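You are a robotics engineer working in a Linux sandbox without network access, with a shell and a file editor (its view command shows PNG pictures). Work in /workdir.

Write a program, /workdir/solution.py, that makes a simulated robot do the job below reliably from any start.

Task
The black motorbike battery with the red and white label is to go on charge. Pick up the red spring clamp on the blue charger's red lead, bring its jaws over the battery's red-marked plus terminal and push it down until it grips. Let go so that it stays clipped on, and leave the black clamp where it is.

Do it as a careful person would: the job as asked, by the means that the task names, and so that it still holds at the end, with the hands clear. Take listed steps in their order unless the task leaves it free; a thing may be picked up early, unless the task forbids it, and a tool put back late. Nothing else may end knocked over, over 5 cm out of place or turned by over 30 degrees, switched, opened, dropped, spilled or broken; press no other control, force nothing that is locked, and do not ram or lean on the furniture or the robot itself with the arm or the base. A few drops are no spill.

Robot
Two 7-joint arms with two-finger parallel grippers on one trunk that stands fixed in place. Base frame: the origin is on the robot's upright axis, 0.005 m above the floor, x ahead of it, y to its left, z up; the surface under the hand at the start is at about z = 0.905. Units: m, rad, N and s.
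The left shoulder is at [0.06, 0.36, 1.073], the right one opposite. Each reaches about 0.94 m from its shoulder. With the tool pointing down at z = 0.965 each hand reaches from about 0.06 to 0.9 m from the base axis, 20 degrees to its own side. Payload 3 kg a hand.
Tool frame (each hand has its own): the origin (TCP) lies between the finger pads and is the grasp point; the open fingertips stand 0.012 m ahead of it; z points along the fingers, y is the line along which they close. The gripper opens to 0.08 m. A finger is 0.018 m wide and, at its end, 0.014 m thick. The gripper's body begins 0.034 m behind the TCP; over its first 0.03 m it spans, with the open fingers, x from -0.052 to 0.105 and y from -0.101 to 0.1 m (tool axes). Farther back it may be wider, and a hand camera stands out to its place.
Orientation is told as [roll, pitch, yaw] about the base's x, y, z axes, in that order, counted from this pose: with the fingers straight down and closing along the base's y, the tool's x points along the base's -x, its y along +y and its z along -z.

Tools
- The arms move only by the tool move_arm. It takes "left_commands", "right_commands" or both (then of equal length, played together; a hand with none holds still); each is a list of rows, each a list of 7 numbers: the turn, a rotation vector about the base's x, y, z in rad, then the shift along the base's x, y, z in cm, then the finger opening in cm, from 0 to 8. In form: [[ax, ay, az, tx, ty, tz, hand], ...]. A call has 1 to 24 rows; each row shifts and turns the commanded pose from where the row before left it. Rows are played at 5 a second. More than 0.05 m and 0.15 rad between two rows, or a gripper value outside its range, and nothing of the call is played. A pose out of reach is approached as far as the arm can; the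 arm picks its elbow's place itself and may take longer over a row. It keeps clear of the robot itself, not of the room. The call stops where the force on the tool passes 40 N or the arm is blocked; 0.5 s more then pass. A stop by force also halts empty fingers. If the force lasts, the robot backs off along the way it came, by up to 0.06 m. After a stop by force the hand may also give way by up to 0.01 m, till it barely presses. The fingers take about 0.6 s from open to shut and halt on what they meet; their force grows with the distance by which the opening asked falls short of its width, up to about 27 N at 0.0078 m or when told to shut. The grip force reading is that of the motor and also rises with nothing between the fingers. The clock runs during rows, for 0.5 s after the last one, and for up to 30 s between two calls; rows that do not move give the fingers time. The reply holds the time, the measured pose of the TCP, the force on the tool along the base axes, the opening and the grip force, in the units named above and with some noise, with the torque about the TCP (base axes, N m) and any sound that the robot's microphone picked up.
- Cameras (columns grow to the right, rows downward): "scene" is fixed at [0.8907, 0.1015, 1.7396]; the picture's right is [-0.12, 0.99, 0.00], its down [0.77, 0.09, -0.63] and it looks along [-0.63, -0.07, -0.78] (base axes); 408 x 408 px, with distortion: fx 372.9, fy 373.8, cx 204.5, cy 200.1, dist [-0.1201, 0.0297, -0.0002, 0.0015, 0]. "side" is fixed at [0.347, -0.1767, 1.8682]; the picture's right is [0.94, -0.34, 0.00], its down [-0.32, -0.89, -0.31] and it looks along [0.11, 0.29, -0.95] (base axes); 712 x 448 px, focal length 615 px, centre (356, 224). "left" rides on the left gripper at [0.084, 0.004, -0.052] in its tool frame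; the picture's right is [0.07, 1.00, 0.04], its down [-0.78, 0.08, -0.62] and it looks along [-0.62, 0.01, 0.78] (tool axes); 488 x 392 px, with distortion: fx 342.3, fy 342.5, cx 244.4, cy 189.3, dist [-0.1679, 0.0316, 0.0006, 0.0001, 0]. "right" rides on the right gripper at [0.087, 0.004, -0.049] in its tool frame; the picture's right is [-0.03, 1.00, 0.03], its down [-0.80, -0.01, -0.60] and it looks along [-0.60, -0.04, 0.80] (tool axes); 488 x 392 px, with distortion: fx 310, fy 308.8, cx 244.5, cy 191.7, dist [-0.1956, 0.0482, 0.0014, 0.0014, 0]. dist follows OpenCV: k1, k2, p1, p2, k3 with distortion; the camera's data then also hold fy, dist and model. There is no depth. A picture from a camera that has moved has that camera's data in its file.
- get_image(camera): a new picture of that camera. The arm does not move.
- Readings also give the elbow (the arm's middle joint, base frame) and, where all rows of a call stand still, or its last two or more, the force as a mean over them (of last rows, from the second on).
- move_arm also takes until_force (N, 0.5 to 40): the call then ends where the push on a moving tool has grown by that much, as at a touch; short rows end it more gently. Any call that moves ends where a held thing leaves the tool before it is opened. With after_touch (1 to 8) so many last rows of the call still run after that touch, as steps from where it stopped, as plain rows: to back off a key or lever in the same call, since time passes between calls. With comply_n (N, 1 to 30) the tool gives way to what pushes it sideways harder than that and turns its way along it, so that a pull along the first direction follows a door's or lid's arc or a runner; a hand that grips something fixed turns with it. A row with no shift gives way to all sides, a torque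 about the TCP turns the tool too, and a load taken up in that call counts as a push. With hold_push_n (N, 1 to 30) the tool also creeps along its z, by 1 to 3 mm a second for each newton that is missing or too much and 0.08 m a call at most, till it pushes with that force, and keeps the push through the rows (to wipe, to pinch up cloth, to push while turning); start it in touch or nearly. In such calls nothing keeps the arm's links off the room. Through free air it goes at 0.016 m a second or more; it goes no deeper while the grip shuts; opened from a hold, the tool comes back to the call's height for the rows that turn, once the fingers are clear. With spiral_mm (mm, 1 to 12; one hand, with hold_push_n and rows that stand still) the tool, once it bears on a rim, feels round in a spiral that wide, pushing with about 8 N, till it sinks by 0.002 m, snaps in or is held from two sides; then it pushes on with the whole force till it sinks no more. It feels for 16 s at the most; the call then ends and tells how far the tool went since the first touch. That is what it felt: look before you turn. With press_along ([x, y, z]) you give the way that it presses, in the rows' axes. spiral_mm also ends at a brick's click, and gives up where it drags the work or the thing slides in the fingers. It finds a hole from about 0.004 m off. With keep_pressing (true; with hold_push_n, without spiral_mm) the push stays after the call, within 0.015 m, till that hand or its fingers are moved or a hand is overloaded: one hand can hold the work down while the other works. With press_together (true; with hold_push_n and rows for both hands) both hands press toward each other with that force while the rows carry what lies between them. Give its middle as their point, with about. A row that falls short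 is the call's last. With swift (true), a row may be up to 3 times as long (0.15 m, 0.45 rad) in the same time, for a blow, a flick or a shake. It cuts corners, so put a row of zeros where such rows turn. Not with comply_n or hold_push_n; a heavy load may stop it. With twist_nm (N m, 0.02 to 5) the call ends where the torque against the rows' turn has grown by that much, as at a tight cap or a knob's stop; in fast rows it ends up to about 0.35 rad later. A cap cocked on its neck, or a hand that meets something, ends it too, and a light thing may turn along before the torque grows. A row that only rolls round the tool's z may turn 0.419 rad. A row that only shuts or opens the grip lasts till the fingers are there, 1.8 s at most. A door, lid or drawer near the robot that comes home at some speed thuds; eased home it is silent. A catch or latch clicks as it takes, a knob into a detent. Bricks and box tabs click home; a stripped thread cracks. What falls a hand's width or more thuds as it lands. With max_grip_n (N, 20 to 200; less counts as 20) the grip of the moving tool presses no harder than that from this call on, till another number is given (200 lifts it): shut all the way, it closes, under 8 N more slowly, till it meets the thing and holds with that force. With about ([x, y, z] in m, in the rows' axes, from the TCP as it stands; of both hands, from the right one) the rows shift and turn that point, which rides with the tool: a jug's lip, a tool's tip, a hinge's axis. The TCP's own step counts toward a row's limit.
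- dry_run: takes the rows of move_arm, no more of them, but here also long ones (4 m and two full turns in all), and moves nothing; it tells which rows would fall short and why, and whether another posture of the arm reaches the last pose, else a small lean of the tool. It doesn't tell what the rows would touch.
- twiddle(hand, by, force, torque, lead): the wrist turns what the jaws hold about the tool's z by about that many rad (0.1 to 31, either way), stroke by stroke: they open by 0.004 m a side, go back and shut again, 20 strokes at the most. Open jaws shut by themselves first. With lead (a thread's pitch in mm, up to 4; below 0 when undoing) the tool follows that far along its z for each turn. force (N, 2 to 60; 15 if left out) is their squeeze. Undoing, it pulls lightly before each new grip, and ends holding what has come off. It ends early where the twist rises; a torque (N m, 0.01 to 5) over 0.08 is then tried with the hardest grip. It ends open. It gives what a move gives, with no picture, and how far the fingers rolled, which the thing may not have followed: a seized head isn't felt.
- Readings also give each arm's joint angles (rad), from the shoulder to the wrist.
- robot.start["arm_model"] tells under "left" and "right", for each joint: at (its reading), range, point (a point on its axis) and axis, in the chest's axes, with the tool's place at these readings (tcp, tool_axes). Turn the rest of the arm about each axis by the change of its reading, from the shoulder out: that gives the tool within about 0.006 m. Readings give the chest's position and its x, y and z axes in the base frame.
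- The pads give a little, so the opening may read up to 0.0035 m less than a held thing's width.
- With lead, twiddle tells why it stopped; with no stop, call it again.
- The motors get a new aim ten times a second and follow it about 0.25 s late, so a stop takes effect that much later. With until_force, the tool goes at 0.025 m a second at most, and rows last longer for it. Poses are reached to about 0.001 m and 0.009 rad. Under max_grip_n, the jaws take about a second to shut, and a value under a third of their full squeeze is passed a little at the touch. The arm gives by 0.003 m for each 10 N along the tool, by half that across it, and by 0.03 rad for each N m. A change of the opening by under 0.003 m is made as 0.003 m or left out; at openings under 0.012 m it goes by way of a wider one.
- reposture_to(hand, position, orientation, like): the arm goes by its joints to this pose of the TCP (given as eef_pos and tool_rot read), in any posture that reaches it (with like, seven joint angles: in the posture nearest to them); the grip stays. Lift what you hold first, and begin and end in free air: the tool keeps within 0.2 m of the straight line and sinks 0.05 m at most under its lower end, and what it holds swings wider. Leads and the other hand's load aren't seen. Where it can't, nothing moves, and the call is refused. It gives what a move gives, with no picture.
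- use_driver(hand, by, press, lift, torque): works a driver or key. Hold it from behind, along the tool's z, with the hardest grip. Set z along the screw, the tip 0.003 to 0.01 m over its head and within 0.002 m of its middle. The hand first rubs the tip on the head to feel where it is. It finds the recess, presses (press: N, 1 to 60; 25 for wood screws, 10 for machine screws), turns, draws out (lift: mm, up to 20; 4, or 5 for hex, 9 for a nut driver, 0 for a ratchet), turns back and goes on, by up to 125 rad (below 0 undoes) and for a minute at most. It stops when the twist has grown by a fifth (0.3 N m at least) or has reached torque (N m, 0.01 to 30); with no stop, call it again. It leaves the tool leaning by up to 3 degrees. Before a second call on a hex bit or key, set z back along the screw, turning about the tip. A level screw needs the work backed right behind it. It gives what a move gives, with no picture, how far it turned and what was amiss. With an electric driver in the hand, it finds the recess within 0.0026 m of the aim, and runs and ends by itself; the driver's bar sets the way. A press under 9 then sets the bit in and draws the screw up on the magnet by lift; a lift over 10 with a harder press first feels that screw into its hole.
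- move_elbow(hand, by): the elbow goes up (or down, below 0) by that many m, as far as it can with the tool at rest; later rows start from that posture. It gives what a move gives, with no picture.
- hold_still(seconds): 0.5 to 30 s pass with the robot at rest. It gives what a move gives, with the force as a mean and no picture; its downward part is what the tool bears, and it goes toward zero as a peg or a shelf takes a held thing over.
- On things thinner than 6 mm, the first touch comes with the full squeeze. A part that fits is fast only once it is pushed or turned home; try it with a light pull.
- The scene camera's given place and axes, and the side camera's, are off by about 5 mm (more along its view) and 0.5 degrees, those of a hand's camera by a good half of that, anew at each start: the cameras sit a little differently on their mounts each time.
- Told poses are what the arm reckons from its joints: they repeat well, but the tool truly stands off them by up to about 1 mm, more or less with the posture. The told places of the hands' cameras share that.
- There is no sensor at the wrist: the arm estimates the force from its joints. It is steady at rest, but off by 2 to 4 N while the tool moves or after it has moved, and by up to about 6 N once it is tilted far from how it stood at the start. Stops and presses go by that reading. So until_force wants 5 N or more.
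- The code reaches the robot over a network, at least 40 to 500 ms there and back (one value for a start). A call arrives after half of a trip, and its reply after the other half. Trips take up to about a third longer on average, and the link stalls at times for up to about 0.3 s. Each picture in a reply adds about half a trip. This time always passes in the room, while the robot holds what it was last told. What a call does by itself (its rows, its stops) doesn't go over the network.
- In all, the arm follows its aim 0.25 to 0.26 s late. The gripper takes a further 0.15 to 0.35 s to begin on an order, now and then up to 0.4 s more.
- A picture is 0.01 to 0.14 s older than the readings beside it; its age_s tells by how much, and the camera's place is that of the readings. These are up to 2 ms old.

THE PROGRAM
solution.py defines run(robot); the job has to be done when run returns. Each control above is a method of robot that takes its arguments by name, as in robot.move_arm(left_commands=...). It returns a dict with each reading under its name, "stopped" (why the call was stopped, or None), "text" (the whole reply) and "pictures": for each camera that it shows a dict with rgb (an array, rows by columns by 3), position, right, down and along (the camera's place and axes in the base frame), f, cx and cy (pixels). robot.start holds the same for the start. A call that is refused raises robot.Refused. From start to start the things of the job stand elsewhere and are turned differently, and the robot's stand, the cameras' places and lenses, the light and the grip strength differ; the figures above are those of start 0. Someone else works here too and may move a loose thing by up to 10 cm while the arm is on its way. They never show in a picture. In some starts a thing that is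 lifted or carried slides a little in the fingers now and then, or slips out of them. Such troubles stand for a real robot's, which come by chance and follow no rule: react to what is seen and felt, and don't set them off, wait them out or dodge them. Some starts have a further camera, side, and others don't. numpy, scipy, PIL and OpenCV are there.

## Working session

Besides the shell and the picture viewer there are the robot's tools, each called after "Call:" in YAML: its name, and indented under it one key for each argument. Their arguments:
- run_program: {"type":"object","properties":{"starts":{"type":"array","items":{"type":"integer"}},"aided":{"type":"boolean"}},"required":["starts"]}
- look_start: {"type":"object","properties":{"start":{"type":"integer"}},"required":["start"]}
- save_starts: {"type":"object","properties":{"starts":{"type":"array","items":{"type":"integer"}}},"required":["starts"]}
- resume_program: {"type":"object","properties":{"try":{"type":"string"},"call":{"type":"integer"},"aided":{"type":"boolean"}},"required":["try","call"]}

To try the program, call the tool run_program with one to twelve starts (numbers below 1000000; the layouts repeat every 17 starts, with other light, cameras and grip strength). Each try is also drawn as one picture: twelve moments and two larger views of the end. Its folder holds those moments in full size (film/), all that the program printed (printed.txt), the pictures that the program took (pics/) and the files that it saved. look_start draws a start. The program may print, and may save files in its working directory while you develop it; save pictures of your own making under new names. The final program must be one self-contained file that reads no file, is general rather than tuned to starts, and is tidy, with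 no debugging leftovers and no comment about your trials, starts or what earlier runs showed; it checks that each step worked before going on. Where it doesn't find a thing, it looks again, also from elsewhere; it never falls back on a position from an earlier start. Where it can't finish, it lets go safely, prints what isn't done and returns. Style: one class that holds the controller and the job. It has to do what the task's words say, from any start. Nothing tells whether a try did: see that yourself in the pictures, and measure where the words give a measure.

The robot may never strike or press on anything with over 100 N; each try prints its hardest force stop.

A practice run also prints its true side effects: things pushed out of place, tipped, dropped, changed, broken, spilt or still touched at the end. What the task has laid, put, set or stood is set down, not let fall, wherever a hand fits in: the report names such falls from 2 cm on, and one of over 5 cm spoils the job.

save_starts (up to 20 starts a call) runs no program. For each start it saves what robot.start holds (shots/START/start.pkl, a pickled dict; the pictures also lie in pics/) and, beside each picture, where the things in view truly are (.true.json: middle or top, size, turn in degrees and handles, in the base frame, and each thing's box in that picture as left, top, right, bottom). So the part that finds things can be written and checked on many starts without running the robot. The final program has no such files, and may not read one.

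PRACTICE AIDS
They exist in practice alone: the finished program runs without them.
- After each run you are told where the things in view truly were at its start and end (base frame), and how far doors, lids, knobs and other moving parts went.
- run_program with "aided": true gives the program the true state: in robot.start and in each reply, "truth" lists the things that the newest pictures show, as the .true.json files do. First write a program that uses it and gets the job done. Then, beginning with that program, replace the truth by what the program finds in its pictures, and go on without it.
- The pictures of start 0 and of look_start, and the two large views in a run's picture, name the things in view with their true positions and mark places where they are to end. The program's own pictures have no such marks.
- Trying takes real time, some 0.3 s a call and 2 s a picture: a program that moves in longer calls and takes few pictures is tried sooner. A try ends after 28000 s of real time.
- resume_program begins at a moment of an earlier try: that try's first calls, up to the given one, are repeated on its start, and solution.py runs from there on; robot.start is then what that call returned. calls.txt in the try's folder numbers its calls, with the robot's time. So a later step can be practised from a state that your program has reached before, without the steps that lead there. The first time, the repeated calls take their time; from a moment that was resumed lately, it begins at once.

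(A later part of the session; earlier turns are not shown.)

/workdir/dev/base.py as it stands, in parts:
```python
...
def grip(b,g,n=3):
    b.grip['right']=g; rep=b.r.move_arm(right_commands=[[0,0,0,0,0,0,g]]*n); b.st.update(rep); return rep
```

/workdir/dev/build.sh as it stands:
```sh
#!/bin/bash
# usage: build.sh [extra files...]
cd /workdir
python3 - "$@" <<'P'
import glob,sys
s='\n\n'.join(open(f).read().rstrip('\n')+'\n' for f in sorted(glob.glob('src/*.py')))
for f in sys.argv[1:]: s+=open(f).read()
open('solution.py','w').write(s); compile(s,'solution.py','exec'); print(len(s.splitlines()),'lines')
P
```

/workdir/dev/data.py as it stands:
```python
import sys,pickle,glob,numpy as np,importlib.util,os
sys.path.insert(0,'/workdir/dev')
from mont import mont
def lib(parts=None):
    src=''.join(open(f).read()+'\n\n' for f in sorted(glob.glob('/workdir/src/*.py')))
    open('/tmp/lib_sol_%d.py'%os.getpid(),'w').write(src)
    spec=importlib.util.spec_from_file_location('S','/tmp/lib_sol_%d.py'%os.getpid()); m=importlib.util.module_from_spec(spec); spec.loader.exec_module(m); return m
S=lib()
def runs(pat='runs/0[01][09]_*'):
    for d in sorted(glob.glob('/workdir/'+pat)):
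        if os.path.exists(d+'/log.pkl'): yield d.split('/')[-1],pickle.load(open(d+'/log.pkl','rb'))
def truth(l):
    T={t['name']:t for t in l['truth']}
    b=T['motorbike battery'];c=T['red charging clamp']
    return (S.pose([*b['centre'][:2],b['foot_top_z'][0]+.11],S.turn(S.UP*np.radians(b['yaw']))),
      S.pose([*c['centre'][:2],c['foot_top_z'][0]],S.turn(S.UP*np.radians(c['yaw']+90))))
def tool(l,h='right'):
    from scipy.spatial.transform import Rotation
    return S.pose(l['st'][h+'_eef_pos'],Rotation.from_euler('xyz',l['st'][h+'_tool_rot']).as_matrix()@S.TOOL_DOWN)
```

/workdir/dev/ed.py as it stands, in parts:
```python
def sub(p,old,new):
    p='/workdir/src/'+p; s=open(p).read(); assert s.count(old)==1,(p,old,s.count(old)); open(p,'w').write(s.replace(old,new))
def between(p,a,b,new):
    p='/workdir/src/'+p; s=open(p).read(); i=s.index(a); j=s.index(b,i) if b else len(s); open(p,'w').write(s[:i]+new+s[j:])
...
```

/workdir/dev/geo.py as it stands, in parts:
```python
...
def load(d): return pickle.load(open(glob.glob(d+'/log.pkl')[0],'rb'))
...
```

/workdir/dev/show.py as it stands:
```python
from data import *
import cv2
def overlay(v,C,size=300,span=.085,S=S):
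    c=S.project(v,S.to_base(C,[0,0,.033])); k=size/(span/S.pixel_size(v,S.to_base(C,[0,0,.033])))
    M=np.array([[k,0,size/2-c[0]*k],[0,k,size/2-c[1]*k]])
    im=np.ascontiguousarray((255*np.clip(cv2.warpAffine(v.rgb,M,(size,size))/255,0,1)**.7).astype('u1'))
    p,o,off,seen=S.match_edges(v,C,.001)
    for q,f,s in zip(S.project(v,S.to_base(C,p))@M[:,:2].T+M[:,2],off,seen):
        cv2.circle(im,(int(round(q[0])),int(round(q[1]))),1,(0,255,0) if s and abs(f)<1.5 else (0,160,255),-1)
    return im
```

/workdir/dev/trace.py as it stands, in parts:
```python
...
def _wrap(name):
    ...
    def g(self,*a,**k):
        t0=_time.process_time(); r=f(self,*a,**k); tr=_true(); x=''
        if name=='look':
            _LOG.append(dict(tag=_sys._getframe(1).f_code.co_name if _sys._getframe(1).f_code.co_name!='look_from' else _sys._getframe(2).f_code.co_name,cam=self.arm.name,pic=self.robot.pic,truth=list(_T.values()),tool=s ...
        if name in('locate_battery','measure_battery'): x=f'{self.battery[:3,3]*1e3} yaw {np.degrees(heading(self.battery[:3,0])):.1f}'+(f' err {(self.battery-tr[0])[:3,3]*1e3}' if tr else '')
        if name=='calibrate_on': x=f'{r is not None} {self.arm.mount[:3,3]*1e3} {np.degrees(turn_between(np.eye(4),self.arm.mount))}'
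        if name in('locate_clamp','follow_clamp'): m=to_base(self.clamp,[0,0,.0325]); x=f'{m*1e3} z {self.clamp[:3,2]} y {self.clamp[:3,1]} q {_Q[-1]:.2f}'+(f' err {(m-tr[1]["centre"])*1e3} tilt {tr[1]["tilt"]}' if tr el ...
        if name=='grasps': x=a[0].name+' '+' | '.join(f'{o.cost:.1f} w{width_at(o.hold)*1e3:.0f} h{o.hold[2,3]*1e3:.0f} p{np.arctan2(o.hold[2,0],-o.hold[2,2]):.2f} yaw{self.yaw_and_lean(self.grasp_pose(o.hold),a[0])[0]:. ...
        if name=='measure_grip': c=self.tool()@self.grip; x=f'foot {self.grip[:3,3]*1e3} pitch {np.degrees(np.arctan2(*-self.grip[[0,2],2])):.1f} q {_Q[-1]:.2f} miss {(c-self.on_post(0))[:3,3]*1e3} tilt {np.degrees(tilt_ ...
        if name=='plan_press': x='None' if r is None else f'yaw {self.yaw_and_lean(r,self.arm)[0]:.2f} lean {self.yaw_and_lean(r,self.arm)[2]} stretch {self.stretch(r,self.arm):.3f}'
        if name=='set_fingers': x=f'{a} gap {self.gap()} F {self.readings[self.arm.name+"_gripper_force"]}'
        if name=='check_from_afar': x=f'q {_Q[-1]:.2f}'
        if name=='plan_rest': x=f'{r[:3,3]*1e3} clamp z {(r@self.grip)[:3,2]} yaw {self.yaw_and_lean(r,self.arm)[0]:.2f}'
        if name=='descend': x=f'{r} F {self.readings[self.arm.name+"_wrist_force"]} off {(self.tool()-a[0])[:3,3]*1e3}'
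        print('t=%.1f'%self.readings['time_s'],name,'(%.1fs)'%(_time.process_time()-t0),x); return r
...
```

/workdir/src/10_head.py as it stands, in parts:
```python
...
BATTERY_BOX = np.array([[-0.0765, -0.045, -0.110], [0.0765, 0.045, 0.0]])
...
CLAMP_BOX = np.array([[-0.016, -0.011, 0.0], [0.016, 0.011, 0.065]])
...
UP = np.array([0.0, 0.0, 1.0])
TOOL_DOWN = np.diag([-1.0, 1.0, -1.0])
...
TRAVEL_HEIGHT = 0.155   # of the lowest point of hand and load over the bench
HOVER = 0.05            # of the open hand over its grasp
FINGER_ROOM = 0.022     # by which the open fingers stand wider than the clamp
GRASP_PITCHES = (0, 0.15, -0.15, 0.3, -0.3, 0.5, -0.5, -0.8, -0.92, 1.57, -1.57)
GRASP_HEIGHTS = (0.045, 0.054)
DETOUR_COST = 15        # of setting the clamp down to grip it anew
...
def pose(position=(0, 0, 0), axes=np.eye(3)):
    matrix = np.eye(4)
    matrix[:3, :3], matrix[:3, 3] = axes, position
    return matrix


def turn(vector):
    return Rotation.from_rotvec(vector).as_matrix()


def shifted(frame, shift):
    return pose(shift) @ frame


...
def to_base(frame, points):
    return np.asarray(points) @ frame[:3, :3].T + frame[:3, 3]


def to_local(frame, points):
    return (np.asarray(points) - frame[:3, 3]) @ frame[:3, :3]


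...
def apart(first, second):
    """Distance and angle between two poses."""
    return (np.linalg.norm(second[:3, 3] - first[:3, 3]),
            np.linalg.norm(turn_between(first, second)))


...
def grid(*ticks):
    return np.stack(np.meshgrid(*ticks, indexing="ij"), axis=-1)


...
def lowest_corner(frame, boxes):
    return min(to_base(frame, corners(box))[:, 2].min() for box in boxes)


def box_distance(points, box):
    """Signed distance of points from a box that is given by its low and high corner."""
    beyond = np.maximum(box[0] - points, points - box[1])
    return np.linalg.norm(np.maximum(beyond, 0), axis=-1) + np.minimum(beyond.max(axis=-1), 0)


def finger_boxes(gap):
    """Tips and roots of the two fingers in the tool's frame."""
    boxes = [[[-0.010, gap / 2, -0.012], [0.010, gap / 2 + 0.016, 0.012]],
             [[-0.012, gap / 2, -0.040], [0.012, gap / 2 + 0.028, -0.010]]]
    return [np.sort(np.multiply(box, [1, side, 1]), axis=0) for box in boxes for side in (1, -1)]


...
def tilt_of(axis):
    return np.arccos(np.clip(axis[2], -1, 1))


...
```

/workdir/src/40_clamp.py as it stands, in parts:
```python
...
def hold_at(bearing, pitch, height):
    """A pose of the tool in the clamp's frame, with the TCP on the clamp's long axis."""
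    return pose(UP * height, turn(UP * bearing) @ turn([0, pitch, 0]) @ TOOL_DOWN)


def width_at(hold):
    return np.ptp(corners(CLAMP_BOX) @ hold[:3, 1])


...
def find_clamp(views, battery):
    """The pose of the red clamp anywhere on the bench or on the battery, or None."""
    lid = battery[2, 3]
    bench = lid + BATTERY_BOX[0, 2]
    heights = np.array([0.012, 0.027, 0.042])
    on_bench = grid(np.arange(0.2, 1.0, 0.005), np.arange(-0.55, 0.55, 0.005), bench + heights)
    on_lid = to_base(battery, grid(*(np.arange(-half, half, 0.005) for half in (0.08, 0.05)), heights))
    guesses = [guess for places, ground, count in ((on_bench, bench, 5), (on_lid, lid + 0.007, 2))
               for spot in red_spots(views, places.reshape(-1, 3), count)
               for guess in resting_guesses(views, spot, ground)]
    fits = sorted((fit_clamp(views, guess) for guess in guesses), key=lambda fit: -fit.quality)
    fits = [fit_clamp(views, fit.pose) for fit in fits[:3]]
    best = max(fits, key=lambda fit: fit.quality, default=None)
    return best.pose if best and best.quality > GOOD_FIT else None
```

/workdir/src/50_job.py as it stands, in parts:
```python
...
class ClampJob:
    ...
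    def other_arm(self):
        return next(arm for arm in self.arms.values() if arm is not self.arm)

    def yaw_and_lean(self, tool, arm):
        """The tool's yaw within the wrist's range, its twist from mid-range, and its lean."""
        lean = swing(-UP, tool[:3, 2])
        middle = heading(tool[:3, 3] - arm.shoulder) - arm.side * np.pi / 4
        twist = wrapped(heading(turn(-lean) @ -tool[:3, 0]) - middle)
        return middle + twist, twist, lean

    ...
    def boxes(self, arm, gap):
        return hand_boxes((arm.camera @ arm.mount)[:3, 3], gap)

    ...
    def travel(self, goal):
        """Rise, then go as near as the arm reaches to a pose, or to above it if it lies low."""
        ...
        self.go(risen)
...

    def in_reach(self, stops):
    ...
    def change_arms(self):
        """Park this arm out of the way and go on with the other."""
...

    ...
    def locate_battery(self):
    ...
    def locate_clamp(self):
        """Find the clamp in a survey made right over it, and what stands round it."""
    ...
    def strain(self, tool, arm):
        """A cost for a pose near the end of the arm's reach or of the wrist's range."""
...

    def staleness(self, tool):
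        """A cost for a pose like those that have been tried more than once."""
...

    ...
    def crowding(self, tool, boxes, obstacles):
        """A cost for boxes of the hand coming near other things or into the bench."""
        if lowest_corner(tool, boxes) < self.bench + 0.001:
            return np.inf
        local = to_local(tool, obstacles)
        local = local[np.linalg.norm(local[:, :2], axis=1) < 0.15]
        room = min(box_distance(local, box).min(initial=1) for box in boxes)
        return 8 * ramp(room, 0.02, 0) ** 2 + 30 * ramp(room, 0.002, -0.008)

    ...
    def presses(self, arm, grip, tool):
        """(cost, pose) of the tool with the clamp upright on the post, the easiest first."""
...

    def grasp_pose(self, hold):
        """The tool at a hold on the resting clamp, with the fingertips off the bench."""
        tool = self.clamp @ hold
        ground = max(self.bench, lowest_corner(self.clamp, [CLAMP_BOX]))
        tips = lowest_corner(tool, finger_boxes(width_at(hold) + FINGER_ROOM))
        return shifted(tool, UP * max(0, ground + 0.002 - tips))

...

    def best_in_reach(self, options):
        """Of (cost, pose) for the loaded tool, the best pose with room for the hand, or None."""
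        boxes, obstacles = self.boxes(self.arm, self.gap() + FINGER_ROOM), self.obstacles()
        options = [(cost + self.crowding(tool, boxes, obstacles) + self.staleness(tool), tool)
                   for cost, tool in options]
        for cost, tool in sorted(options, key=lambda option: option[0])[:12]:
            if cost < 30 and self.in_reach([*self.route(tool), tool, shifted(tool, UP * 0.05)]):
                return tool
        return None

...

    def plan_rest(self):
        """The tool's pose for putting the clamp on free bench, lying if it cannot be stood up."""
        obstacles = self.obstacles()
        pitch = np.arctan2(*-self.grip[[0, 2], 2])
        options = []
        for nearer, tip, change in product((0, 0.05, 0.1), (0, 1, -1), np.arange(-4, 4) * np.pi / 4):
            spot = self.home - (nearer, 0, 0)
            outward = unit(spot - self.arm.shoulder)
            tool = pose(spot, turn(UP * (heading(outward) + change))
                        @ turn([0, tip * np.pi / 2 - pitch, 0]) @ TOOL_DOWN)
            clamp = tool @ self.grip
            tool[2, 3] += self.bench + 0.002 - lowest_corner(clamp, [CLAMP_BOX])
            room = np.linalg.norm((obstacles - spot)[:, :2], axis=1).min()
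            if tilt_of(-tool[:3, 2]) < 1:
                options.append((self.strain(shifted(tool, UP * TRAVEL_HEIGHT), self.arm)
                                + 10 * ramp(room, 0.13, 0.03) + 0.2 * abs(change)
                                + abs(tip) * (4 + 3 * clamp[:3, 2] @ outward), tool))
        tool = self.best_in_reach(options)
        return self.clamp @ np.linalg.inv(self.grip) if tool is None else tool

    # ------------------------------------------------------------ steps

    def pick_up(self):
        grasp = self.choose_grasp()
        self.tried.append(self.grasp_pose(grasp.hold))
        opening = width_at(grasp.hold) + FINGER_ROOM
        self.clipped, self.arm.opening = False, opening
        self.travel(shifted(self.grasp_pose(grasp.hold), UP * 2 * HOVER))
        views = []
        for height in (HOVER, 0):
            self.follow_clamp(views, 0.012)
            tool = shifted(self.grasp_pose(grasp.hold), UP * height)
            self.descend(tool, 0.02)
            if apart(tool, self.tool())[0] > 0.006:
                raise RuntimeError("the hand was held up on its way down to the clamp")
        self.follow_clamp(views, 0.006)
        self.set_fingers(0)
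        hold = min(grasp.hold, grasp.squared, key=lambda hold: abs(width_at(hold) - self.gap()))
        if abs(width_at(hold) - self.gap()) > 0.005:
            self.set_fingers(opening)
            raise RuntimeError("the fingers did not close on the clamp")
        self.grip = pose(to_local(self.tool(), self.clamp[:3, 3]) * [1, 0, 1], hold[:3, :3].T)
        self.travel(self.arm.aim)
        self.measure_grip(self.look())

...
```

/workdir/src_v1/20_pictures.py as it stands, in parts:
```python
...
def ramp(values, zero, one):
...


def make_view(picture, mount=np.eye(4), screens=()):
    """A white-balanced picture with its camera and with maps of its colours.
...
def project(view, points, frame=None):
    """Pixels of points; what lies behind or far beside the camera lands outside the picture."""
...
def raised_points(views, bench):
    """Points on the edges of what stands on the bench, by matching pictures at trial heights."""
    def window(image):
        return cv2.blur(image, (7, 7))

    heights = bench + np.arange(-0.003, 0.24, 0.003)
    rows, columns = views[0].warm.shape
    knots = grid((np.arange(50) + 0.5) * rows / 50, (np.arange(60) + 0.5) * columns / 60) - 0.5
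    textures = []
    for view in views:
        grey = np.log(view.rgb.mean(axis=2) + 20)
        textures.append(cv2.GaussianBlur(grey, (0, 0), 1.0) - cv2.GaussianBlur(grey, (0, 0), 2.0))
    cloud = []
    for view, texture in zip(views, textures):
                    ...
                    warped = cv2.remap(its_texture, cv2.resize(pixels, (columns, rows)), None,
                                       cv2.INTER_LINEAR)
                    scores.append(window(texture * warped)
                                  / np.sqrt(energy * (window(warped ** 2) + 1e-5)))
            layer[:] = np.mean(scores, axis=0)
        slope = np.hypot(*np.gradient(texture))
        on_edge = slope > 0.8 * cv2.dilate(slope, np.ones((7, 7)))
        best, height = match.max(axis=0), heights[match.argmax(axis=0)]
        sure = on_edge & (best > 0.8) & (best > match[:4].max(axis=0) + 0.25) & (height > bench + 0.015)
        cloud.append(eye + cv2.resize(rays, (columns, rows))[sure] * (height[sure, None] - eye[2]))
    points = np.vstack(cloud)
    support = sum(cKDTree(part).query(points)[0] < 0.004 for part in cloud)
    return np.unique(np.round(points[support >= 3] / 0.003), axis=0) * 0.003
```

View /workdir/runs/021_start105/film.png

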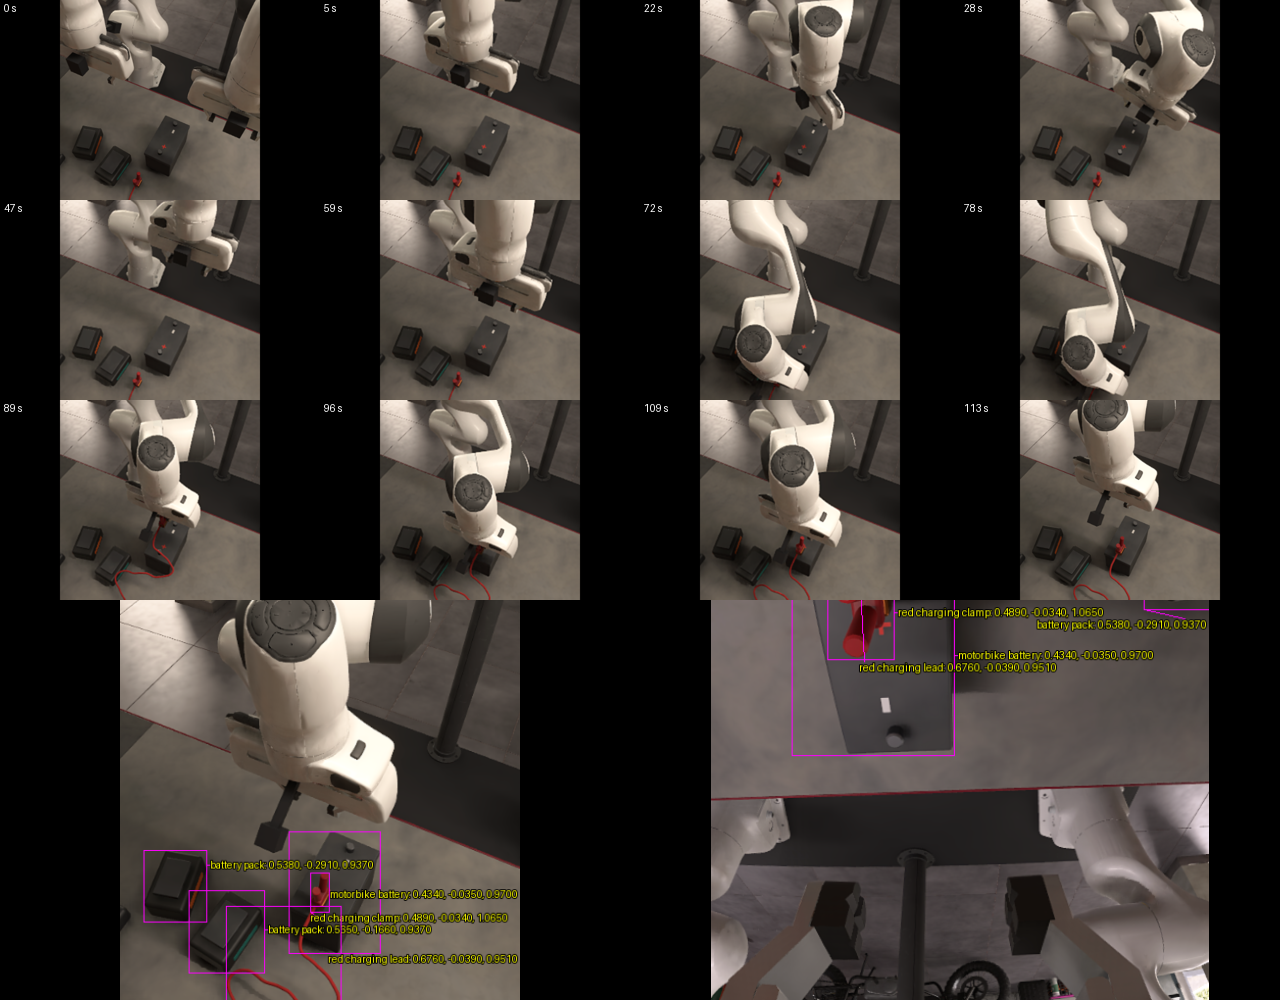

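```bash
cd /workdir; cat dev/ed.py; cat dev/drop.py; cat dev/topple.py; cat dev/t11.py | head -40; ls dev
```

```text
def sub(p,old,new):
    p='/workdir/src/'+p; s=open(p).read(); assert s.count(old)==1,(p,old,s.count(old)); open(p,'w').write(s.replace(old,new))
def between(p,a,b,new):
    p='/workdir/src/'+p; s=open(p).read(); i=s.index(a); j=s.index(b,i) if b else len(s); open(p,'w').write(s[:i]+new+s[j:])
H,P,B,C,J='10_head.py','20_pictures.py','30_battery.py','40_clamp.py','50_job.py'

def _main(job):
    rng=np.random.default_rng(int(abs(job.tool()[0,3])*1e4)+_SEED)
    job.change_arms()
    def take():
        job.locate_battery(); job.locate_clamp(); job.pick_up()
    for k in range(_CYCLES):
        if not job.succeeds(take,3): return
        share=rng.choice([0,.3,.6,1.0,1.0]); 
        at=job.home+(job.on_post()[:3,3]-job.home)*share+np.append(rng.uniform(-.05,.05,2),0)
        at[2]=job.bench+.2
        try: job.travel(pose(at,turn(np.append(rng.uniform(-.25,.25,2),0))@job.arm.aim[:3,:3]))
        except RuntimeError as e: print('x',e)
        job.set_fingers(.044); job.move(job.arm.aim); job.look(); job.tried=[]
        print('DROP',k,'share',share)
        ok=False
        for _ in range(2):
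            ok=job.succeeds(job.attempt,3)
            if ok: break
            job.succeeds(job.set_down,2)
        print('RESULT',k,ok)
        if not ok: return
_SEED=0; _CYCLES=3

def _main(job):
    job.change_arms()
    job.locate_battery(); job.locate_clamp()
    job.survey(*job.searches()[0]); c=find_clamp(job.views,job.battery); print('STEEP',None if c is None else apart(c,job.clamp))
    for k,way in enumerate(([0,1,0],[-1,0,0])):
        way=np.array(way,float)
        if k:
            job.locate_battery(); job.locate_clamp(); job.succeeds(job.pick_up,1); job.set_down(); job.locate_battery(); job.locate_clamp()
        job.arm.opening=0.001
        T=pose(job.clamp[:3,3]+UP*.066-way*.04,TOOL_DOWN)
        job.travel(T); job.move(T); job.move(shifted(T,way*.065-UP*.004),.01); job.move(shifted(T,way*.09-UP*.022),.01); job.look(); print('pushed',_true()[1])
        job.travel(job.arm.aim); job.set_fingers(.044); job.look(); print('TOPPLE',_true()[1]); job.tried=[]
        ok=False
        for _ in range(2):
            ok=job.succeeds(job.attempt,3)
            if ok: break
            job.succeeds(job.set_down,2)
        print('RESULT',k,ok)
        if not ok: return
from show import *
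np.set_printoptions(precision=2,suppress=True)
fc=S.fit_clamp
for pat in sys.argv[1:]:
 for n,L in runs(pat):
  for i in [i for i in range(4,len(L)) if L[i]['tag']=='follow_clamp' and L[i-1]['tag']=='survey'][-1:]:
    V=[S.make_view(l['pic'],l['mount'],l['screens']) for l in L[i-4:i]]; F=[]
    S.fit_clamp=lambda *a:(F.append(fc(*a)),F[-1])[1]
    C=S.find_clamp(V,L[i]['battery']); T={t['name']:t for t in L[i]['truth']}['red charging clamp']
    far=lambda c:np.linalg.norm(S.to_base(c,[0,0,.0325])-T['centre'])
    s='%s q %.2f false %.2f err %.1f tilt %.1f/%d |'%(n,max(f.quality for f in F),max([f.quality for f in F if far(f.pose)>.04],default=0),far(C)*1e3,np.degrees(S.tilt_of(C[:3,2])),T['tilt'])
    W=[]
    for l in L[i:i+3]:
        if l['tag']!='follow_clamp': break
        W.append(S.make_view(l['pic'],l['mount'],l['screens'])); f=fc(W[-1:],C); d=S.apart(f.pose,C)[0]; C=fc(W,C).pose; s+=' q%.2f d%.1f e%.1f t%.1f'%(f.quality,d*1e3,far(C)*1e3,np.degrees(S.tilt_of(C[:3,2])))
    print(s,flush=True)
across.py
base.py
brief.sh
build.sh
collect.py
data.py
drop.py
ed.py
evalhand.py
evalslack.py
geo.py
hues.py
inhand.py
mont.py
ov.py
ov2.py
ov_left0.png
ov_left1.png
ov_right0.png
ov_right1.png
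ov_scene0.png
ov_scene1.png
ov_side0.png
ov_side1.png
prof.py
shape.py
show.py
t1.py
t10.py
t11.py
t2.py
t3.py
t4.py
t5.py
t6.py
t7.py
t7b.py
t8.py
t9.py
topple.py
trace.py
variants.py
z.png
```

```bash
cd /workdir/dev; cat show.py; cp -r ../src ../src_v2; cat > t12.py <<'P'
from show import *
import pickle
np.set_printoptions(precision=3,suppress=True)
L=pickle.load(open('../runs/020_start13/log.pkl','rb'))
idx=[i for i in range(4,len(L)) if L[i]['tag']=='follow_clamp' and L[i-1]['tag']=='survey']
tiles=[]
for i in (idx[0],idx[-1]):
    V=[S.make_view(l['pic'],l['mount'],l['screens']) for l in L[i-4:i]]
    bench=L[i]['battery'][2,3]-.11; P=S.raised_points(V,bench); C=L[i]['clamp']
    P=P[S.box_distance(S.to_local(C,P),S.CLAMP_BOX)>.02]
    for l in (L[i-1],L[i]):
        v=S.make_view(l['pic'],l['mount'],l['screens'])
        im=cv2.resize(np.ascontiguousarray(l['pic']['rgb'][...,::-1]),None,fx=1.5,fy=1.5)
        for p,q in zip(S.project(v,P),P): cv2.circle(im,tuple(int(a*1.5) for a in p),1,(0,255,int(min(255,(q[2]-bench)*3000))),-1)
        tiles.append(im)
cv2.imwrite('z.png',np.vstack([np.hstack(tiles[:2]),np.hstack(tiles[2:])]))
P
python3 t12.py
```

```text
from data import *
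import cv2
def overlay(v,C,size=300,span=.085,S=S):
    c=S.project(v,S.to_base(C,[0,0,.033])); k=size/(span/S.pixel_size(v,S.to_base(C,[0,0,.033])))
    M=np.array([[k,0,size/2-c[0]*k],[0,k,size/2-c[1]*k]])
    im=np.ascontiguousarray((255*np.clip(cv2.warpAffine(v.rgb,M,(size,size))/255,0,1)**.7).astype('u1'))
    p,o,off,seen=S.match_edges(v,C,.001)
    for q,f,s in zip(S.project(v,S.to_base(C,p))@M[:,:2].T+M[:,2],off,seen):
        cv2.circle(im,(int(round(q[0])),int(round(q[1]))),1,(0,255,0) if s and abs(f)<1.5 else (0,160,255),-1)
    return im
```

View /workdir/dev/z.png

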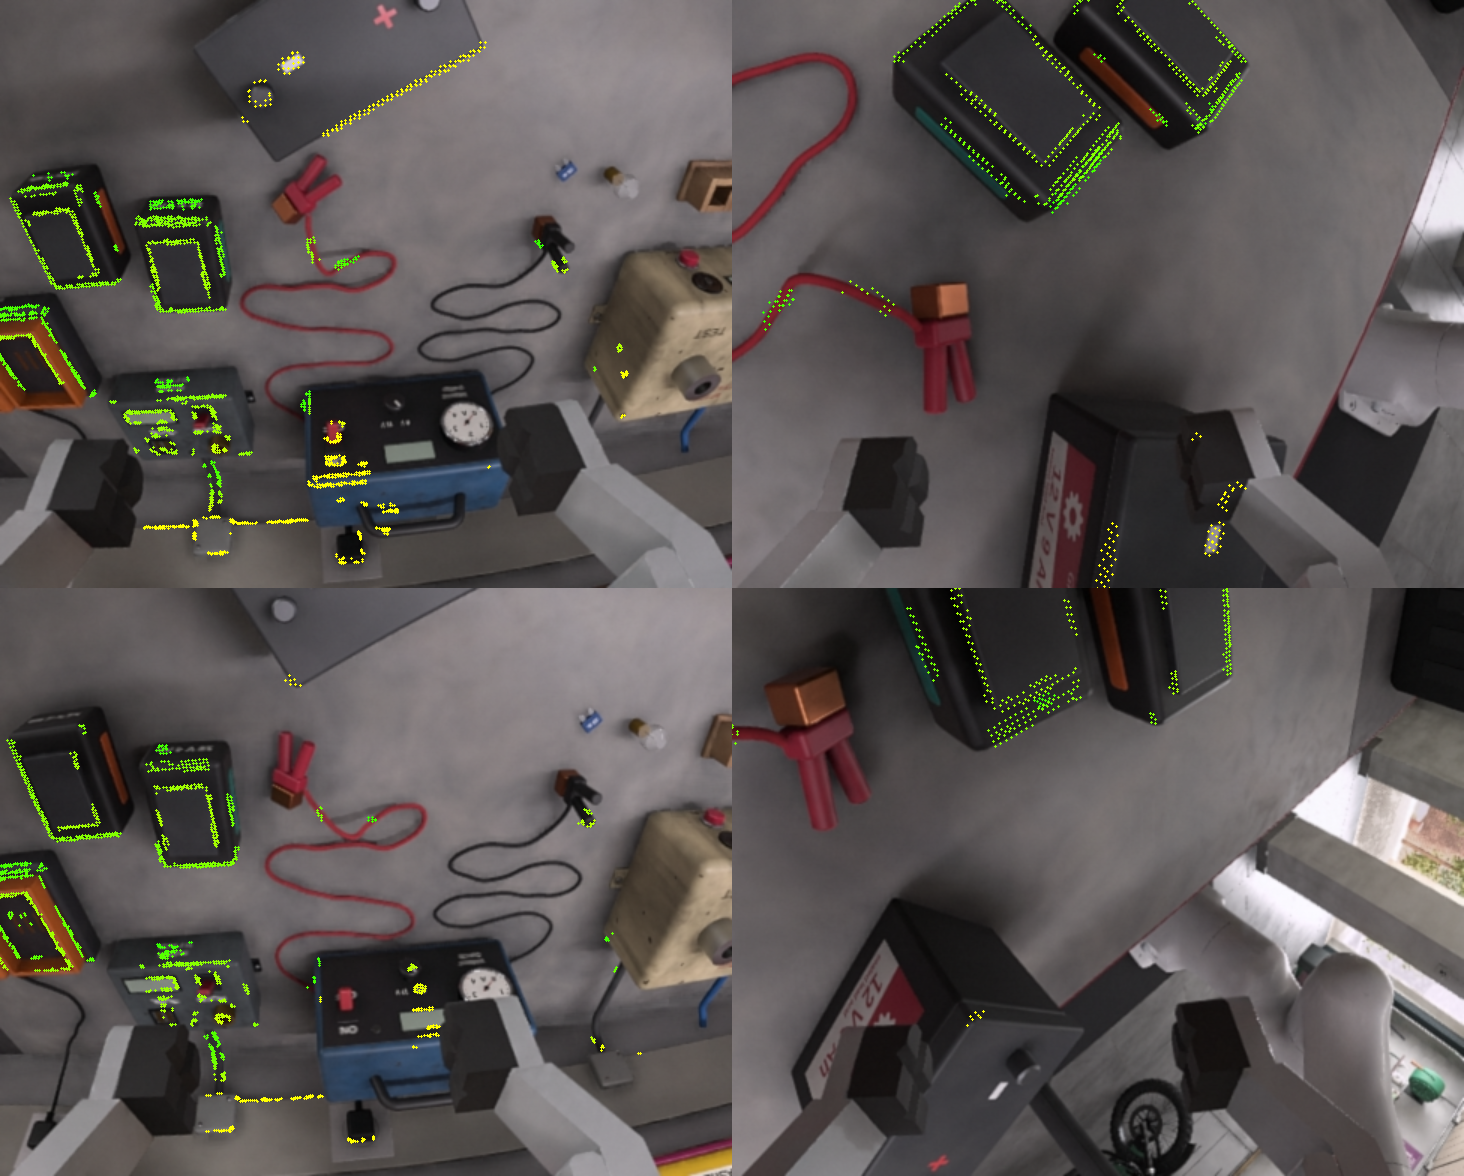

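```bash
cd /workdir/dev; python3 - <<'E'
from ed import *
sub(P,'''    """Points on the edges of what stands on the bench, by matching pictures at trial heights."""
''','''    """Points on the edges of what stands on the bench, by matching pictures at trial heights.

    Red edges are left out, since the lead yields to the hand.
    """
''')
sub(P,'''        sure = on_edge & (best > 0.8) & (best > match[:4].max(axis=0) + 0.25) & (height > bench + 0.015)
''','''        raised = (best > match[:4].max(axis=0) + 0.25) & (height > bench + 0.015)
        sure = on_edge & raised & (best > 0.8) & (cv2.dilate(view.red, np.ones((15, 15))) < 0.5)
''')
sub(C,'''    on_lid = to_base(battery, grid(*(np.arange(-half, half, 0.005) for half in (0.08, 0.05)), heights))
''','''    on_lid = to_base(battery, grid(*(np.arange(*ends, 0.005) for ends in BATTERY_BOX.T[:2]), heights))
''')
between(J,'    def grasp_pose(self, hold):','    def best_in_reach','''    def grasp_pose(self, clamp, hold):
        """The tool at a hold on the resting clamp, with the fingertips off the bench."""
        tool = clamp @ hold
        ground = max(self.bench, lowest_corner(clamp, [CLAMP_BOX]))
        tips = lowest_corner(tool, finger_boxes(width_at(hold) + FINGER_ROOM))
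        return shifted(tool, UP * max(0, ground + 0.002 - tips))

    def grasps(self, arm, clamp):
        """Ways to take the clamp from above, the best first: square on, across both handles."""
        obstacles = self.obstacles()
        options = []
        for bearing, pitch, height in product(GRASP_BEARINGS, GRASP_PITCHES, GRASP_HEIGHTS):
            hold = hold_at(bearing, pitch, height)
            if tilt_of(-(clamp @ hold)[:3, 2]) > 0.9:
                continue
            tool, quarter = self.grasp_pose(clamp, hold), round(bearing / (np.pi / 2))
            square = quarter * np.pi / 2
            cost = (self.crowding(tool, self.boxes(arm, width_at(hold) + FINGER_ROOM), obstacles)
                    + self.strain(shifted(tool, UP * TRAVEL_HEIGHT), arm) + self.staleness(tool)
                    + 2 * abs(pitch) + 12 * abs(bearing - square) + 0.5 * (quarter % 2 == 0)
                    + 80 * (height - GRASP_HEIGHTS[0]) + 0.2 * abs(self.yaw_and_lean(tool, arm)[1]))
            onward = self.presses(arm, np.linalg.inv(hold), tool)[0][0]
            cost += min(onward, DETOUR_COST) if abs(pitch) < 1 else DETOUR_COST
            options.append(SimpleNamespace(cost=cost, hold=hold, tool=tool,
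                                           squared=hold_at(square, pitch, height)))
        return sorted(options, key=lambda option: option.cost)

    def grasp_cost(self, arm, clamp):
        return min((grasp.cost for grasp in self.grasps(arm, clamp)), default=np.inf)

    def choose_grasp(self):
        """The best grasp in reach, after a change of arms if the other is much better placed."""
        own, others = (self.grasp_cost(arm, self.clamp) for arm in (self.arm, self.other_arm()))
        if others < own - 6:
            self.change_arms()
            self.locate_battery()
            self.locate_clamp()
        for grasp in self.grasps(self.arm, self.clamp)[:12]:
            above = shifted(grasp.tool, UP * TRAVEL_HEIGHT)
            if np.isfinite(grasp.cost) and self.in_reach([above, grasp.tool]):
                return grasp
        raise RuntimeError("no grasp of the clamp is in reach")

''')
between(J,'    def plan_rest(self):','    # ------------------------------------------------------------ steps','''    def plan_rest(self):
        """The tool's pose for standing or laying the clamp where it is easy to take again."""
        obstacles = self.obstacles()
        pitch = np.arctan2(*-self.grip[[0, 2], 2])
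        spots = self.home + grid([-0.06, 0], [-0.08, 0, 0.08], [0]).reshape(-1, 3)
        options = []
        for spot, tip, yaw in product(spots, (0, np.pi / 2, -np.pi / 2), np.arange(8) * np.pi / 4):
            tool = pose(spot, turn(UP * yaw) @ turn([0, tip - pitch, 0]) @ TOOL_DOWN)
            tool[2, 3] += self.bench + 0.002 - lowest_corner(tool @ self.grip, [CLAMP_BOX])
            clamp = tool @ self.grip
            room = np.linalg.norm((obstacles - spot)[:, :2], axis=1).min()
            if tilt_of(-tool[:3, 2]) < 1 and room > 0.05:
                options.append((self.strain(shifted(tool, UP * TRAVEL_HEIGHT), self.arm)
                                + self.grasp_cost(self.arm, clamp)
                                + np.dot(apart(clamp, self.clamp), (10, 2)), tool))
        tool = self.best_in_reach(options)
        return self.clamp @ np.linalg.inv(self.grip) if tool is None else tool

''')
sub(J,'self.tried.append(self.grasp_pose(grasp.hold))','self.tried.append(grasp.tool)')
sub(J,'self.travel(shifted(self.grasp_pose(grasp.hold), UP * 2 * HOVER))','self.travel(shifted(grasp.tool, UP * 2 * HOVER))')
sub(J,'shifted(self.grasp_pose(grasp.hold), UP * height)','shifted(self.grasp_pose(self.clamp, grasp.hold), UP * height)')
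sub(H,'GRASP_PITCHES =','GRASP_BEARINGS = np.arange(16) * np.pi / 8\nGRASP_PITCHES =')
s=open('trace.py').read()
s=s.replace("self.grasp_pose(o.hold)","o.tool").replace("        if name=='grasps': x=","        if name=='grasps' and a[1] is not self.clamp: return r\n        if name=='grasps': x=")
open('trace.py','w').write(s)
E
cd ..; dev/build.sh dev/trace.py; awk 'length>100' src/*.py
```

```text
1143 lines
    on_lid = to_base(battery, grid(*(np.arange(*ends, 0.005) for ends in BATTERY_BOX.T[:2]), heights))
```

Call:
resume_program:
  try: "018_start13"
  call: 142
  aided: true

```text
start 13: the program ran to its end; ended at 783 s after 300 calls; force stops 0; side effects: none; picture: runs/022_start13/film.png
truly, at the start (base frame, m): motorbike battery middle [0.442, -0.002, 0.971], turned 118.0 degrees; battery pack middle [0.598, -0.257, 0.938], turned -89.0 degrees; tail light bulb middle [0.585, 0.274, 0.932], turned -89.0 degrees; battery pack middle [0.639, -0.156, 0.938], turned -93.0 degrees; black charging clamp middle [0.645, 0.209, 0.941], turned -89.0 degrees; fuse middle [0.579, 0.22, 0.911], turned -45.0 degrees; red charging clamp middle [0.648, -0.061, 0.941], turned -90.0 degrees; used spark plug middle [0.593, 0.434, 0.957], turned -89.0 degrees; tool pack charger middle [0.761, -0.424, 0.94], turned -89.0 degrees; spark test button middle [0.676, 0.39, 0.945], slid to -0.0 (shut 0.0, open 0.005); tester switch middle [0.844, -0.184, 0.979], turned to -0.0 degrees (shut 0.0, open 50.0); new spark plug middle [0.593, 0.474, 0.957], turned -89.0 degrees; spark plug stand middle [0.593, 0.454, 0.928], turned -89.0 degrees; bit case middle [0.494, -0.703, 1.051], turned -89.0 degrees; spanner drawer middle [0.473, -0.277, 0.774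], slid to 0.0 (shut 0.0, open 0.416); sooty spark plug middle [0.592, 0.514, 0.957], turned -89.0 degrees
truly, at the end (base frame, m): motorbike battery middle [0.441, -0.002, 0.971], turned 118.0 degrees; red charging clamp middle [0.415, 0.046, 1.066], turned -100.0 degrees; sooty spark plug middle [0.592, 0.514, 0.957], turned -89.0 degrees; red charging lead middle [0.675, -0.002, 0.95]; new spark plug middle [0.593, 0.474, 0.957], turned -89.0 degrees; used spark plug middle [0.593, 0.434, 0.957], turned -89.0 degrees; battery pack middle [0.639, -0.156, 0.938], turned -93.0 degrees; socket middle [0.42, 0.792, 0.924], turned -89.0 degrees; fuse middle [0.579, 0.22, 0.911], turned -45.0 degrees; spark plug stand middle [0.593, 0.454, 0.928], turned -89.0 degrees; black charging clamp middle [0.645, 0.209, 0.941], turned -89.0 degrees; plug blast button middle [0.675, 0.52, 0.949], slid to -0.0 (shut 0.0, open 0.005); battery pack middle [0.598, -0.257, 0.938], turned -89.0 degrees; tail light bulb middle [0.585, 0.274, 0.932], turned -89.0 degrees
truly, parts that move: spark test button slides from 0 (shut) to 5 (open) mm: -0 at the start, -0 to -0 on the way, -0 at the end; tester switch turns from 0 (shut) to 50 (open) degrees: -0 at the start, -0 to -0 on the way, -0 at the end; spanner drawer slides from 0 (shut) to 416 (open) mm: 0 at the start, 0 to 0 on the way, 0 at the end; battery charger switch turns from 0 (shut) to 50 (open) degrees: -0 at the start, -0 to -0 on the way, -0 at the end; charger voltage dial turns from 0 (shut) to 60 (open) degrees: 0 at the start, 0 to 0 on the way, 0 at the end; plug blast button slides from 0 (shut) to 5 (open) mm: -0 at the start, -0 to -0 on the way, -0 at the end; socket drawer slides from 0 (shut) to 416 (open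) mm: 0 at the start, 0 to 0 on the way, 0 at the end
e hand was held up on its way down to the clamp
Setback: the hand was held up on its way down to the clamp
Setback: the hand was held up on its way down to the clamp
Setback: the hand was held up on its way down to the clamp
Setback: the hand was held up on its way down to the clamp
Setback: the hand was held up on its way down to the clamp
Setback: the hand was held up on its way down to the clamp
Setback: the hand was held up on its way down to the clamp
Setback: the clamp slipped out of the fingers
Setback: the clamp slipped out of the fingers
The red clamp is clipped to the plus terminal.
```

```bash
cd /workdir; grep -m2 grasps runs/022_start13/out.txt | cut -c1-200;  awk -F'[= ]' '{ if ($1=="t") t=$2; if (t>590) print }' runs/022_start13/out.txt | grep -v "grasps.*left" | uniq | cut -c1-200 | head -90
```

```text
t=283.3 grasps (0.1s) right 45.3 w33 h45 p-0.92 yaw2.4 | 46.0 w33 h54 p-0.92 yaw2.4 | 49.7 w38 h45 p-0.80 yaw2.3 | 50.0 w38 h45 p-0.92 yaw2.3
t=283.3 grasps (0.1s) left 45.5 w33 h45 p-0.92 yaw-3.9 | 46.3 w33 h54 p-0.92 yaw-3.9 | 50.4 w38 h45 p-0.80 yaw-4.0 | 50.6 w38 h45 p-0.92 yaw-4.0
t=599.3 follow_clamp (0.1s) [584.49 -33.97 926.02] z [-0.68  0.73  0.01] y [-0.5  -0.48  0.72] q 0.96 err [ 0.49  1.03 -1.98] tilt 90
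   t=605.9 STOP stopped in row 6 (right hand): the force on the tool changed by as much as was asked; the commanded  | heard None 7.0
t=605.9 descend (0.0s) True F [0.4, 0.6, 2.9] off [ 1.17 -0.53 25.94]
Setback: the hand was held up on its way down to the clamp
t=617.9 locate_battery (0.2s) [ 440.77   -1.9  1019.35] yaw 117.7 err [-0.23  0.1   0.35]
t=629.8 locate_clamp (8.8s) [583.11 -34.71 927.92] z [-0.68  0.73  0.  ] y [-0.55 -0.51  0.67] q 0.29 err [-0.89  0.29 -0.08] tilt 90
t=629.8 grasps (0.1s) right 59.2 w33 h45 p-1.57 yaw2.3 | 59.5 w33 h45 p1.57 yaw-0.8 | 61.0 w38 h45 p-1.57 yaw2.3 | 61.3 w38 h45 p1.57 yaw-0.8
t=640.8 follow_clamp (0.1s) [584.46 -35.14 928.65] z [-0.68  0.73 -0.01] y [-0.51 -0.47  0.72] q 0.93 err [ 0.46 -0.14  0.65] tilt 90
t=647.5 descend (0.0s) False F [1.0, -0.5, -0.7] off [ 0.4  -0.07  0.54]
t=647.5 follow_clamp (0.1s) [584.44 -34.91 929.07] z [-0.69  0.73 -0.01] y [-0.51 -0.47  0.72] q 0.93 err [0.44 0.09 1.07] tilt 90
t=651.9 descend (0.0s) False F [-1.3, 1.0, -1.3] off [0.73 0.31 0.37]
t=651.9 follow_clamp (0.1s) [584.39 -34.8  929.05] z [-0.69  0.73 -0.01] y [-0.51 -0.47  0.72] q 0.92 err [0.39 0.2  1.05] tilt 90
t=653.9 set_fingers (0.0s) (0,) gap 0.0218 F 39.4
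   t=655.7 STOP stopped in row 6 (right hand): the held thing left the tool; the commanded pose is now the measured  | heard None None
t=657.3 set_fingers (0.0s) (0.044,) gap 0.0446 F 0.0
Setback: the clamp slipped out of the fingers
t=669.1 locate_battery (0.2s) [ 440.77   -1.9  1019.35] yaw 117.7 err [-0.23  0.1   0.35]
t=681.1 locate_clamp (9.1s) [571.8  -74.35 941.99] z [-0.06  0.01  1.  ] y [0.16 0.99 0.  ] q 0.28 err [-1.2  -0.35 -0.01] tilt 4
t=681.1 grasps (0.9s) right 2.7 w22 h54 p-0.30 yaw3.0 | 2.9 w22 h45 p-0.30 yaw3.0 | 3.4 w22 h54 p0.50 yaw-0.2 | 3.8 w22 h45 p-0.15 yaw3.0
t=681.1 grasps (1.0s) right 2.7 w22 h54 p-0.30 yaw3.0 | 2.9 w22 h45 p-0.30 yaw3.0 | 3.4 w22 h54 p0.50 yaw-0.2 | 3.8 w22 h45 p-0.15 yaw3.0
t=695.3 follow_clamp (0.1s) [572.81 -73.93 943.02] z [-0.08  0.02  1.  ] y [ 0.19  0.98 -0.  ] q 0.82 err [-0.19  0.07  1.02] tilt 4
t=700.5 descend (0.0s) False F [-0.7, 0.5, 0.5] off [-1.04 -0.08 -0.25]
t=700.5 follow_clamp (0.1s) [572.89 -73.96 943.23] z [-0.08  0.02  1.  ] y [ 0.19  0.98 -0.  ] q 0.82 err [-0.11  0.04  1.23] tilt 4
t=704.8 descend (0.0s) False F [-0.9, -0.1, -0.1] off [-1.33 -0.4  -0.26]
t=704.8 follow_clamp (0.1s) [572.49 -73.69 942.66] z [-0.08  0.02  1.  ] y [ 0.19  0.98 -0.  ] q 0.82 err [-0.51  0.31  0.66] tilt 4
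t=707.1 set_fingers (0.0s) (0,) gap 0.0221 F 39.4
   t=708.5 STOP stopped in row 4 (right hand): the held thing left the tool; the commanded pose is now the measured  | heard None None
t=709.9 set_fingers (0.0s) (0.044,) gap 0.0439 F 0.1
Setback: the clamp slipped out of the fingers
t=722.5 locate_battery (0.2s) [ 440.77   -1.9  1019.35] yaw 117.7 err [-0.23  0.1   0.35]
t=734.3 locate_clamp (9.1s) [575.8  -75.73 941.76] z [-0.06  0.01  1.  ] y [0.16 0.99 0.  ] q 0.44 err [-0.2  -0.73 -0.24] tilt 4
t=734.3 grasps (1.0s) right 2.1 w22 h45 p-0.15 yaw3.0 | 2.2 w22 h54 p-0.30 yaw3.0 | 2.9 w22 h45 p-0.30 yaw3.0 | 3.0 w22 h54 p0.50 yaw-0.2
t=748.8 follow_clamp (0.1s) [576.37 -75.39 942.55] z [-0.08  0.02  1.  ] y [ 0.18  0.98 -0.  ] q 0.82 err [ 0.37 -0.39  0.55] tilt 4
t=754.1 descend (0.0s) False F [-0.6, 0.6, -0.3] off [-0.52  0.17  0.09]
t=754.1 follow_clamp (0.1s) [576.79 -75.33 943.31] z [-0.07  0.01  1.  ] y [0.17 0.98 0.  ] q 0.81 err [ 0.79 -0.33  1.31] tilt 4
t=758.5 descend (0.0s) False F [-1.0, 0.8, -0.7] off [-0.87  0.17 -0.18]
t=758.5 follow_clamp (0.1s) [576.4  -75.23 942.94] z [-0.08  0.02  1.  ] y [ 0.18  0.98 -0.  ] q 0.84 err [ 0.4  -0.23  0.94] tilt 4
t=761.0 set_fingers (0.0s) (0,) gap 0.0221 F 38.9
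t=763.4 measure_grip (0.0s) foot [ 8.3   0.08 44.39] pitch 9.6 q 0.87 miss [ 165.34 -123.25   32.97] tilt 5.4 TRUE miss [ 161.82 -122.56   32.5 ] tilt 4
t=763.4 plan_press (0.0s) yaw 2.97 lean [ 0.03  0.16 -0.  ] stretch 0.518
t=769.2 measure_grip (0.0s) foot [ 7.57  0.07 44.45] pitch 8.5 q 0.87 miss [ 17.17 -62.95  45.66] tilt 1.3 TRUE miss [ 17.82 -62.56  45.5 ] tilt 2
t=769.2 measure_battery (0.1s) [ 440.94   -2.11 1019.75] yaw 117.6 err [-0.06 -0.11  0.75]
t=773.2 descend (0.0s) False F [-0.5, 0.3, -1.9] off [-0.75 -0.14 -0.23]
   t=775.1 STOP stopped in row 5 (right hand): the force on the tool changed by as much as was asked; the commanded  | heard None 7.0
t=775.1 descend (0.0s) True F [-0.7, 1.3, -0.7] off [ 0.25 -0.24 11.77]
t=775.1 measure_grip (0.0s) foot [ 6.98  0.28 44.96] pitch 9.4 q 0.87 miss [-0.52 -0.45  1.36] tilt 0.9 TRUE miss [-0.18 -0.56  1.5 ] tilt 0
   t=777.6 STOP stopped in row 6 (right hand): the force on the tool changed by as much as was asked; the commanded  | heard snap 20.0
t=777.6 descend (0.0s) True F [-2.1, 0.7, -0.6] off [ 0.05 -0.34 43.9 ]
t=777.6 press_home (0.0s) 
t=779.0 set_fingers (0.0s) (0.0441,) gap 0.0439 F 0.1
t=782.6 check_from_afar (0.1s) q 0.85
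The red clamp is clipped to the plus terminal.
```

```bash
cd /workdir/dev; python3 - <<'E'
from ed import *
sub(J,'return 8 * ramp(room, 0.02, 0) ** 2 + 30 * ramp(room, 0.002, -0.008)','return 8 * ramp(room, 0.02, 0) ** 2 + 3000 * max(0, 0.002 - room)')
between(C,'    on_lid = to_base(battery, grid(','    guesses = [guess for places','''    lid_ticks = (np.arange(low, high, 0.005) for low, high in BATTERY_BOX.T[:2])
    on_lid = to_base(battery, grid(*lid_ticks, heights))
''')
E
cd ..; dev/build.sh dev/trace.py; awk 'length>100' src/*.py
```

```text
1144 lines
```

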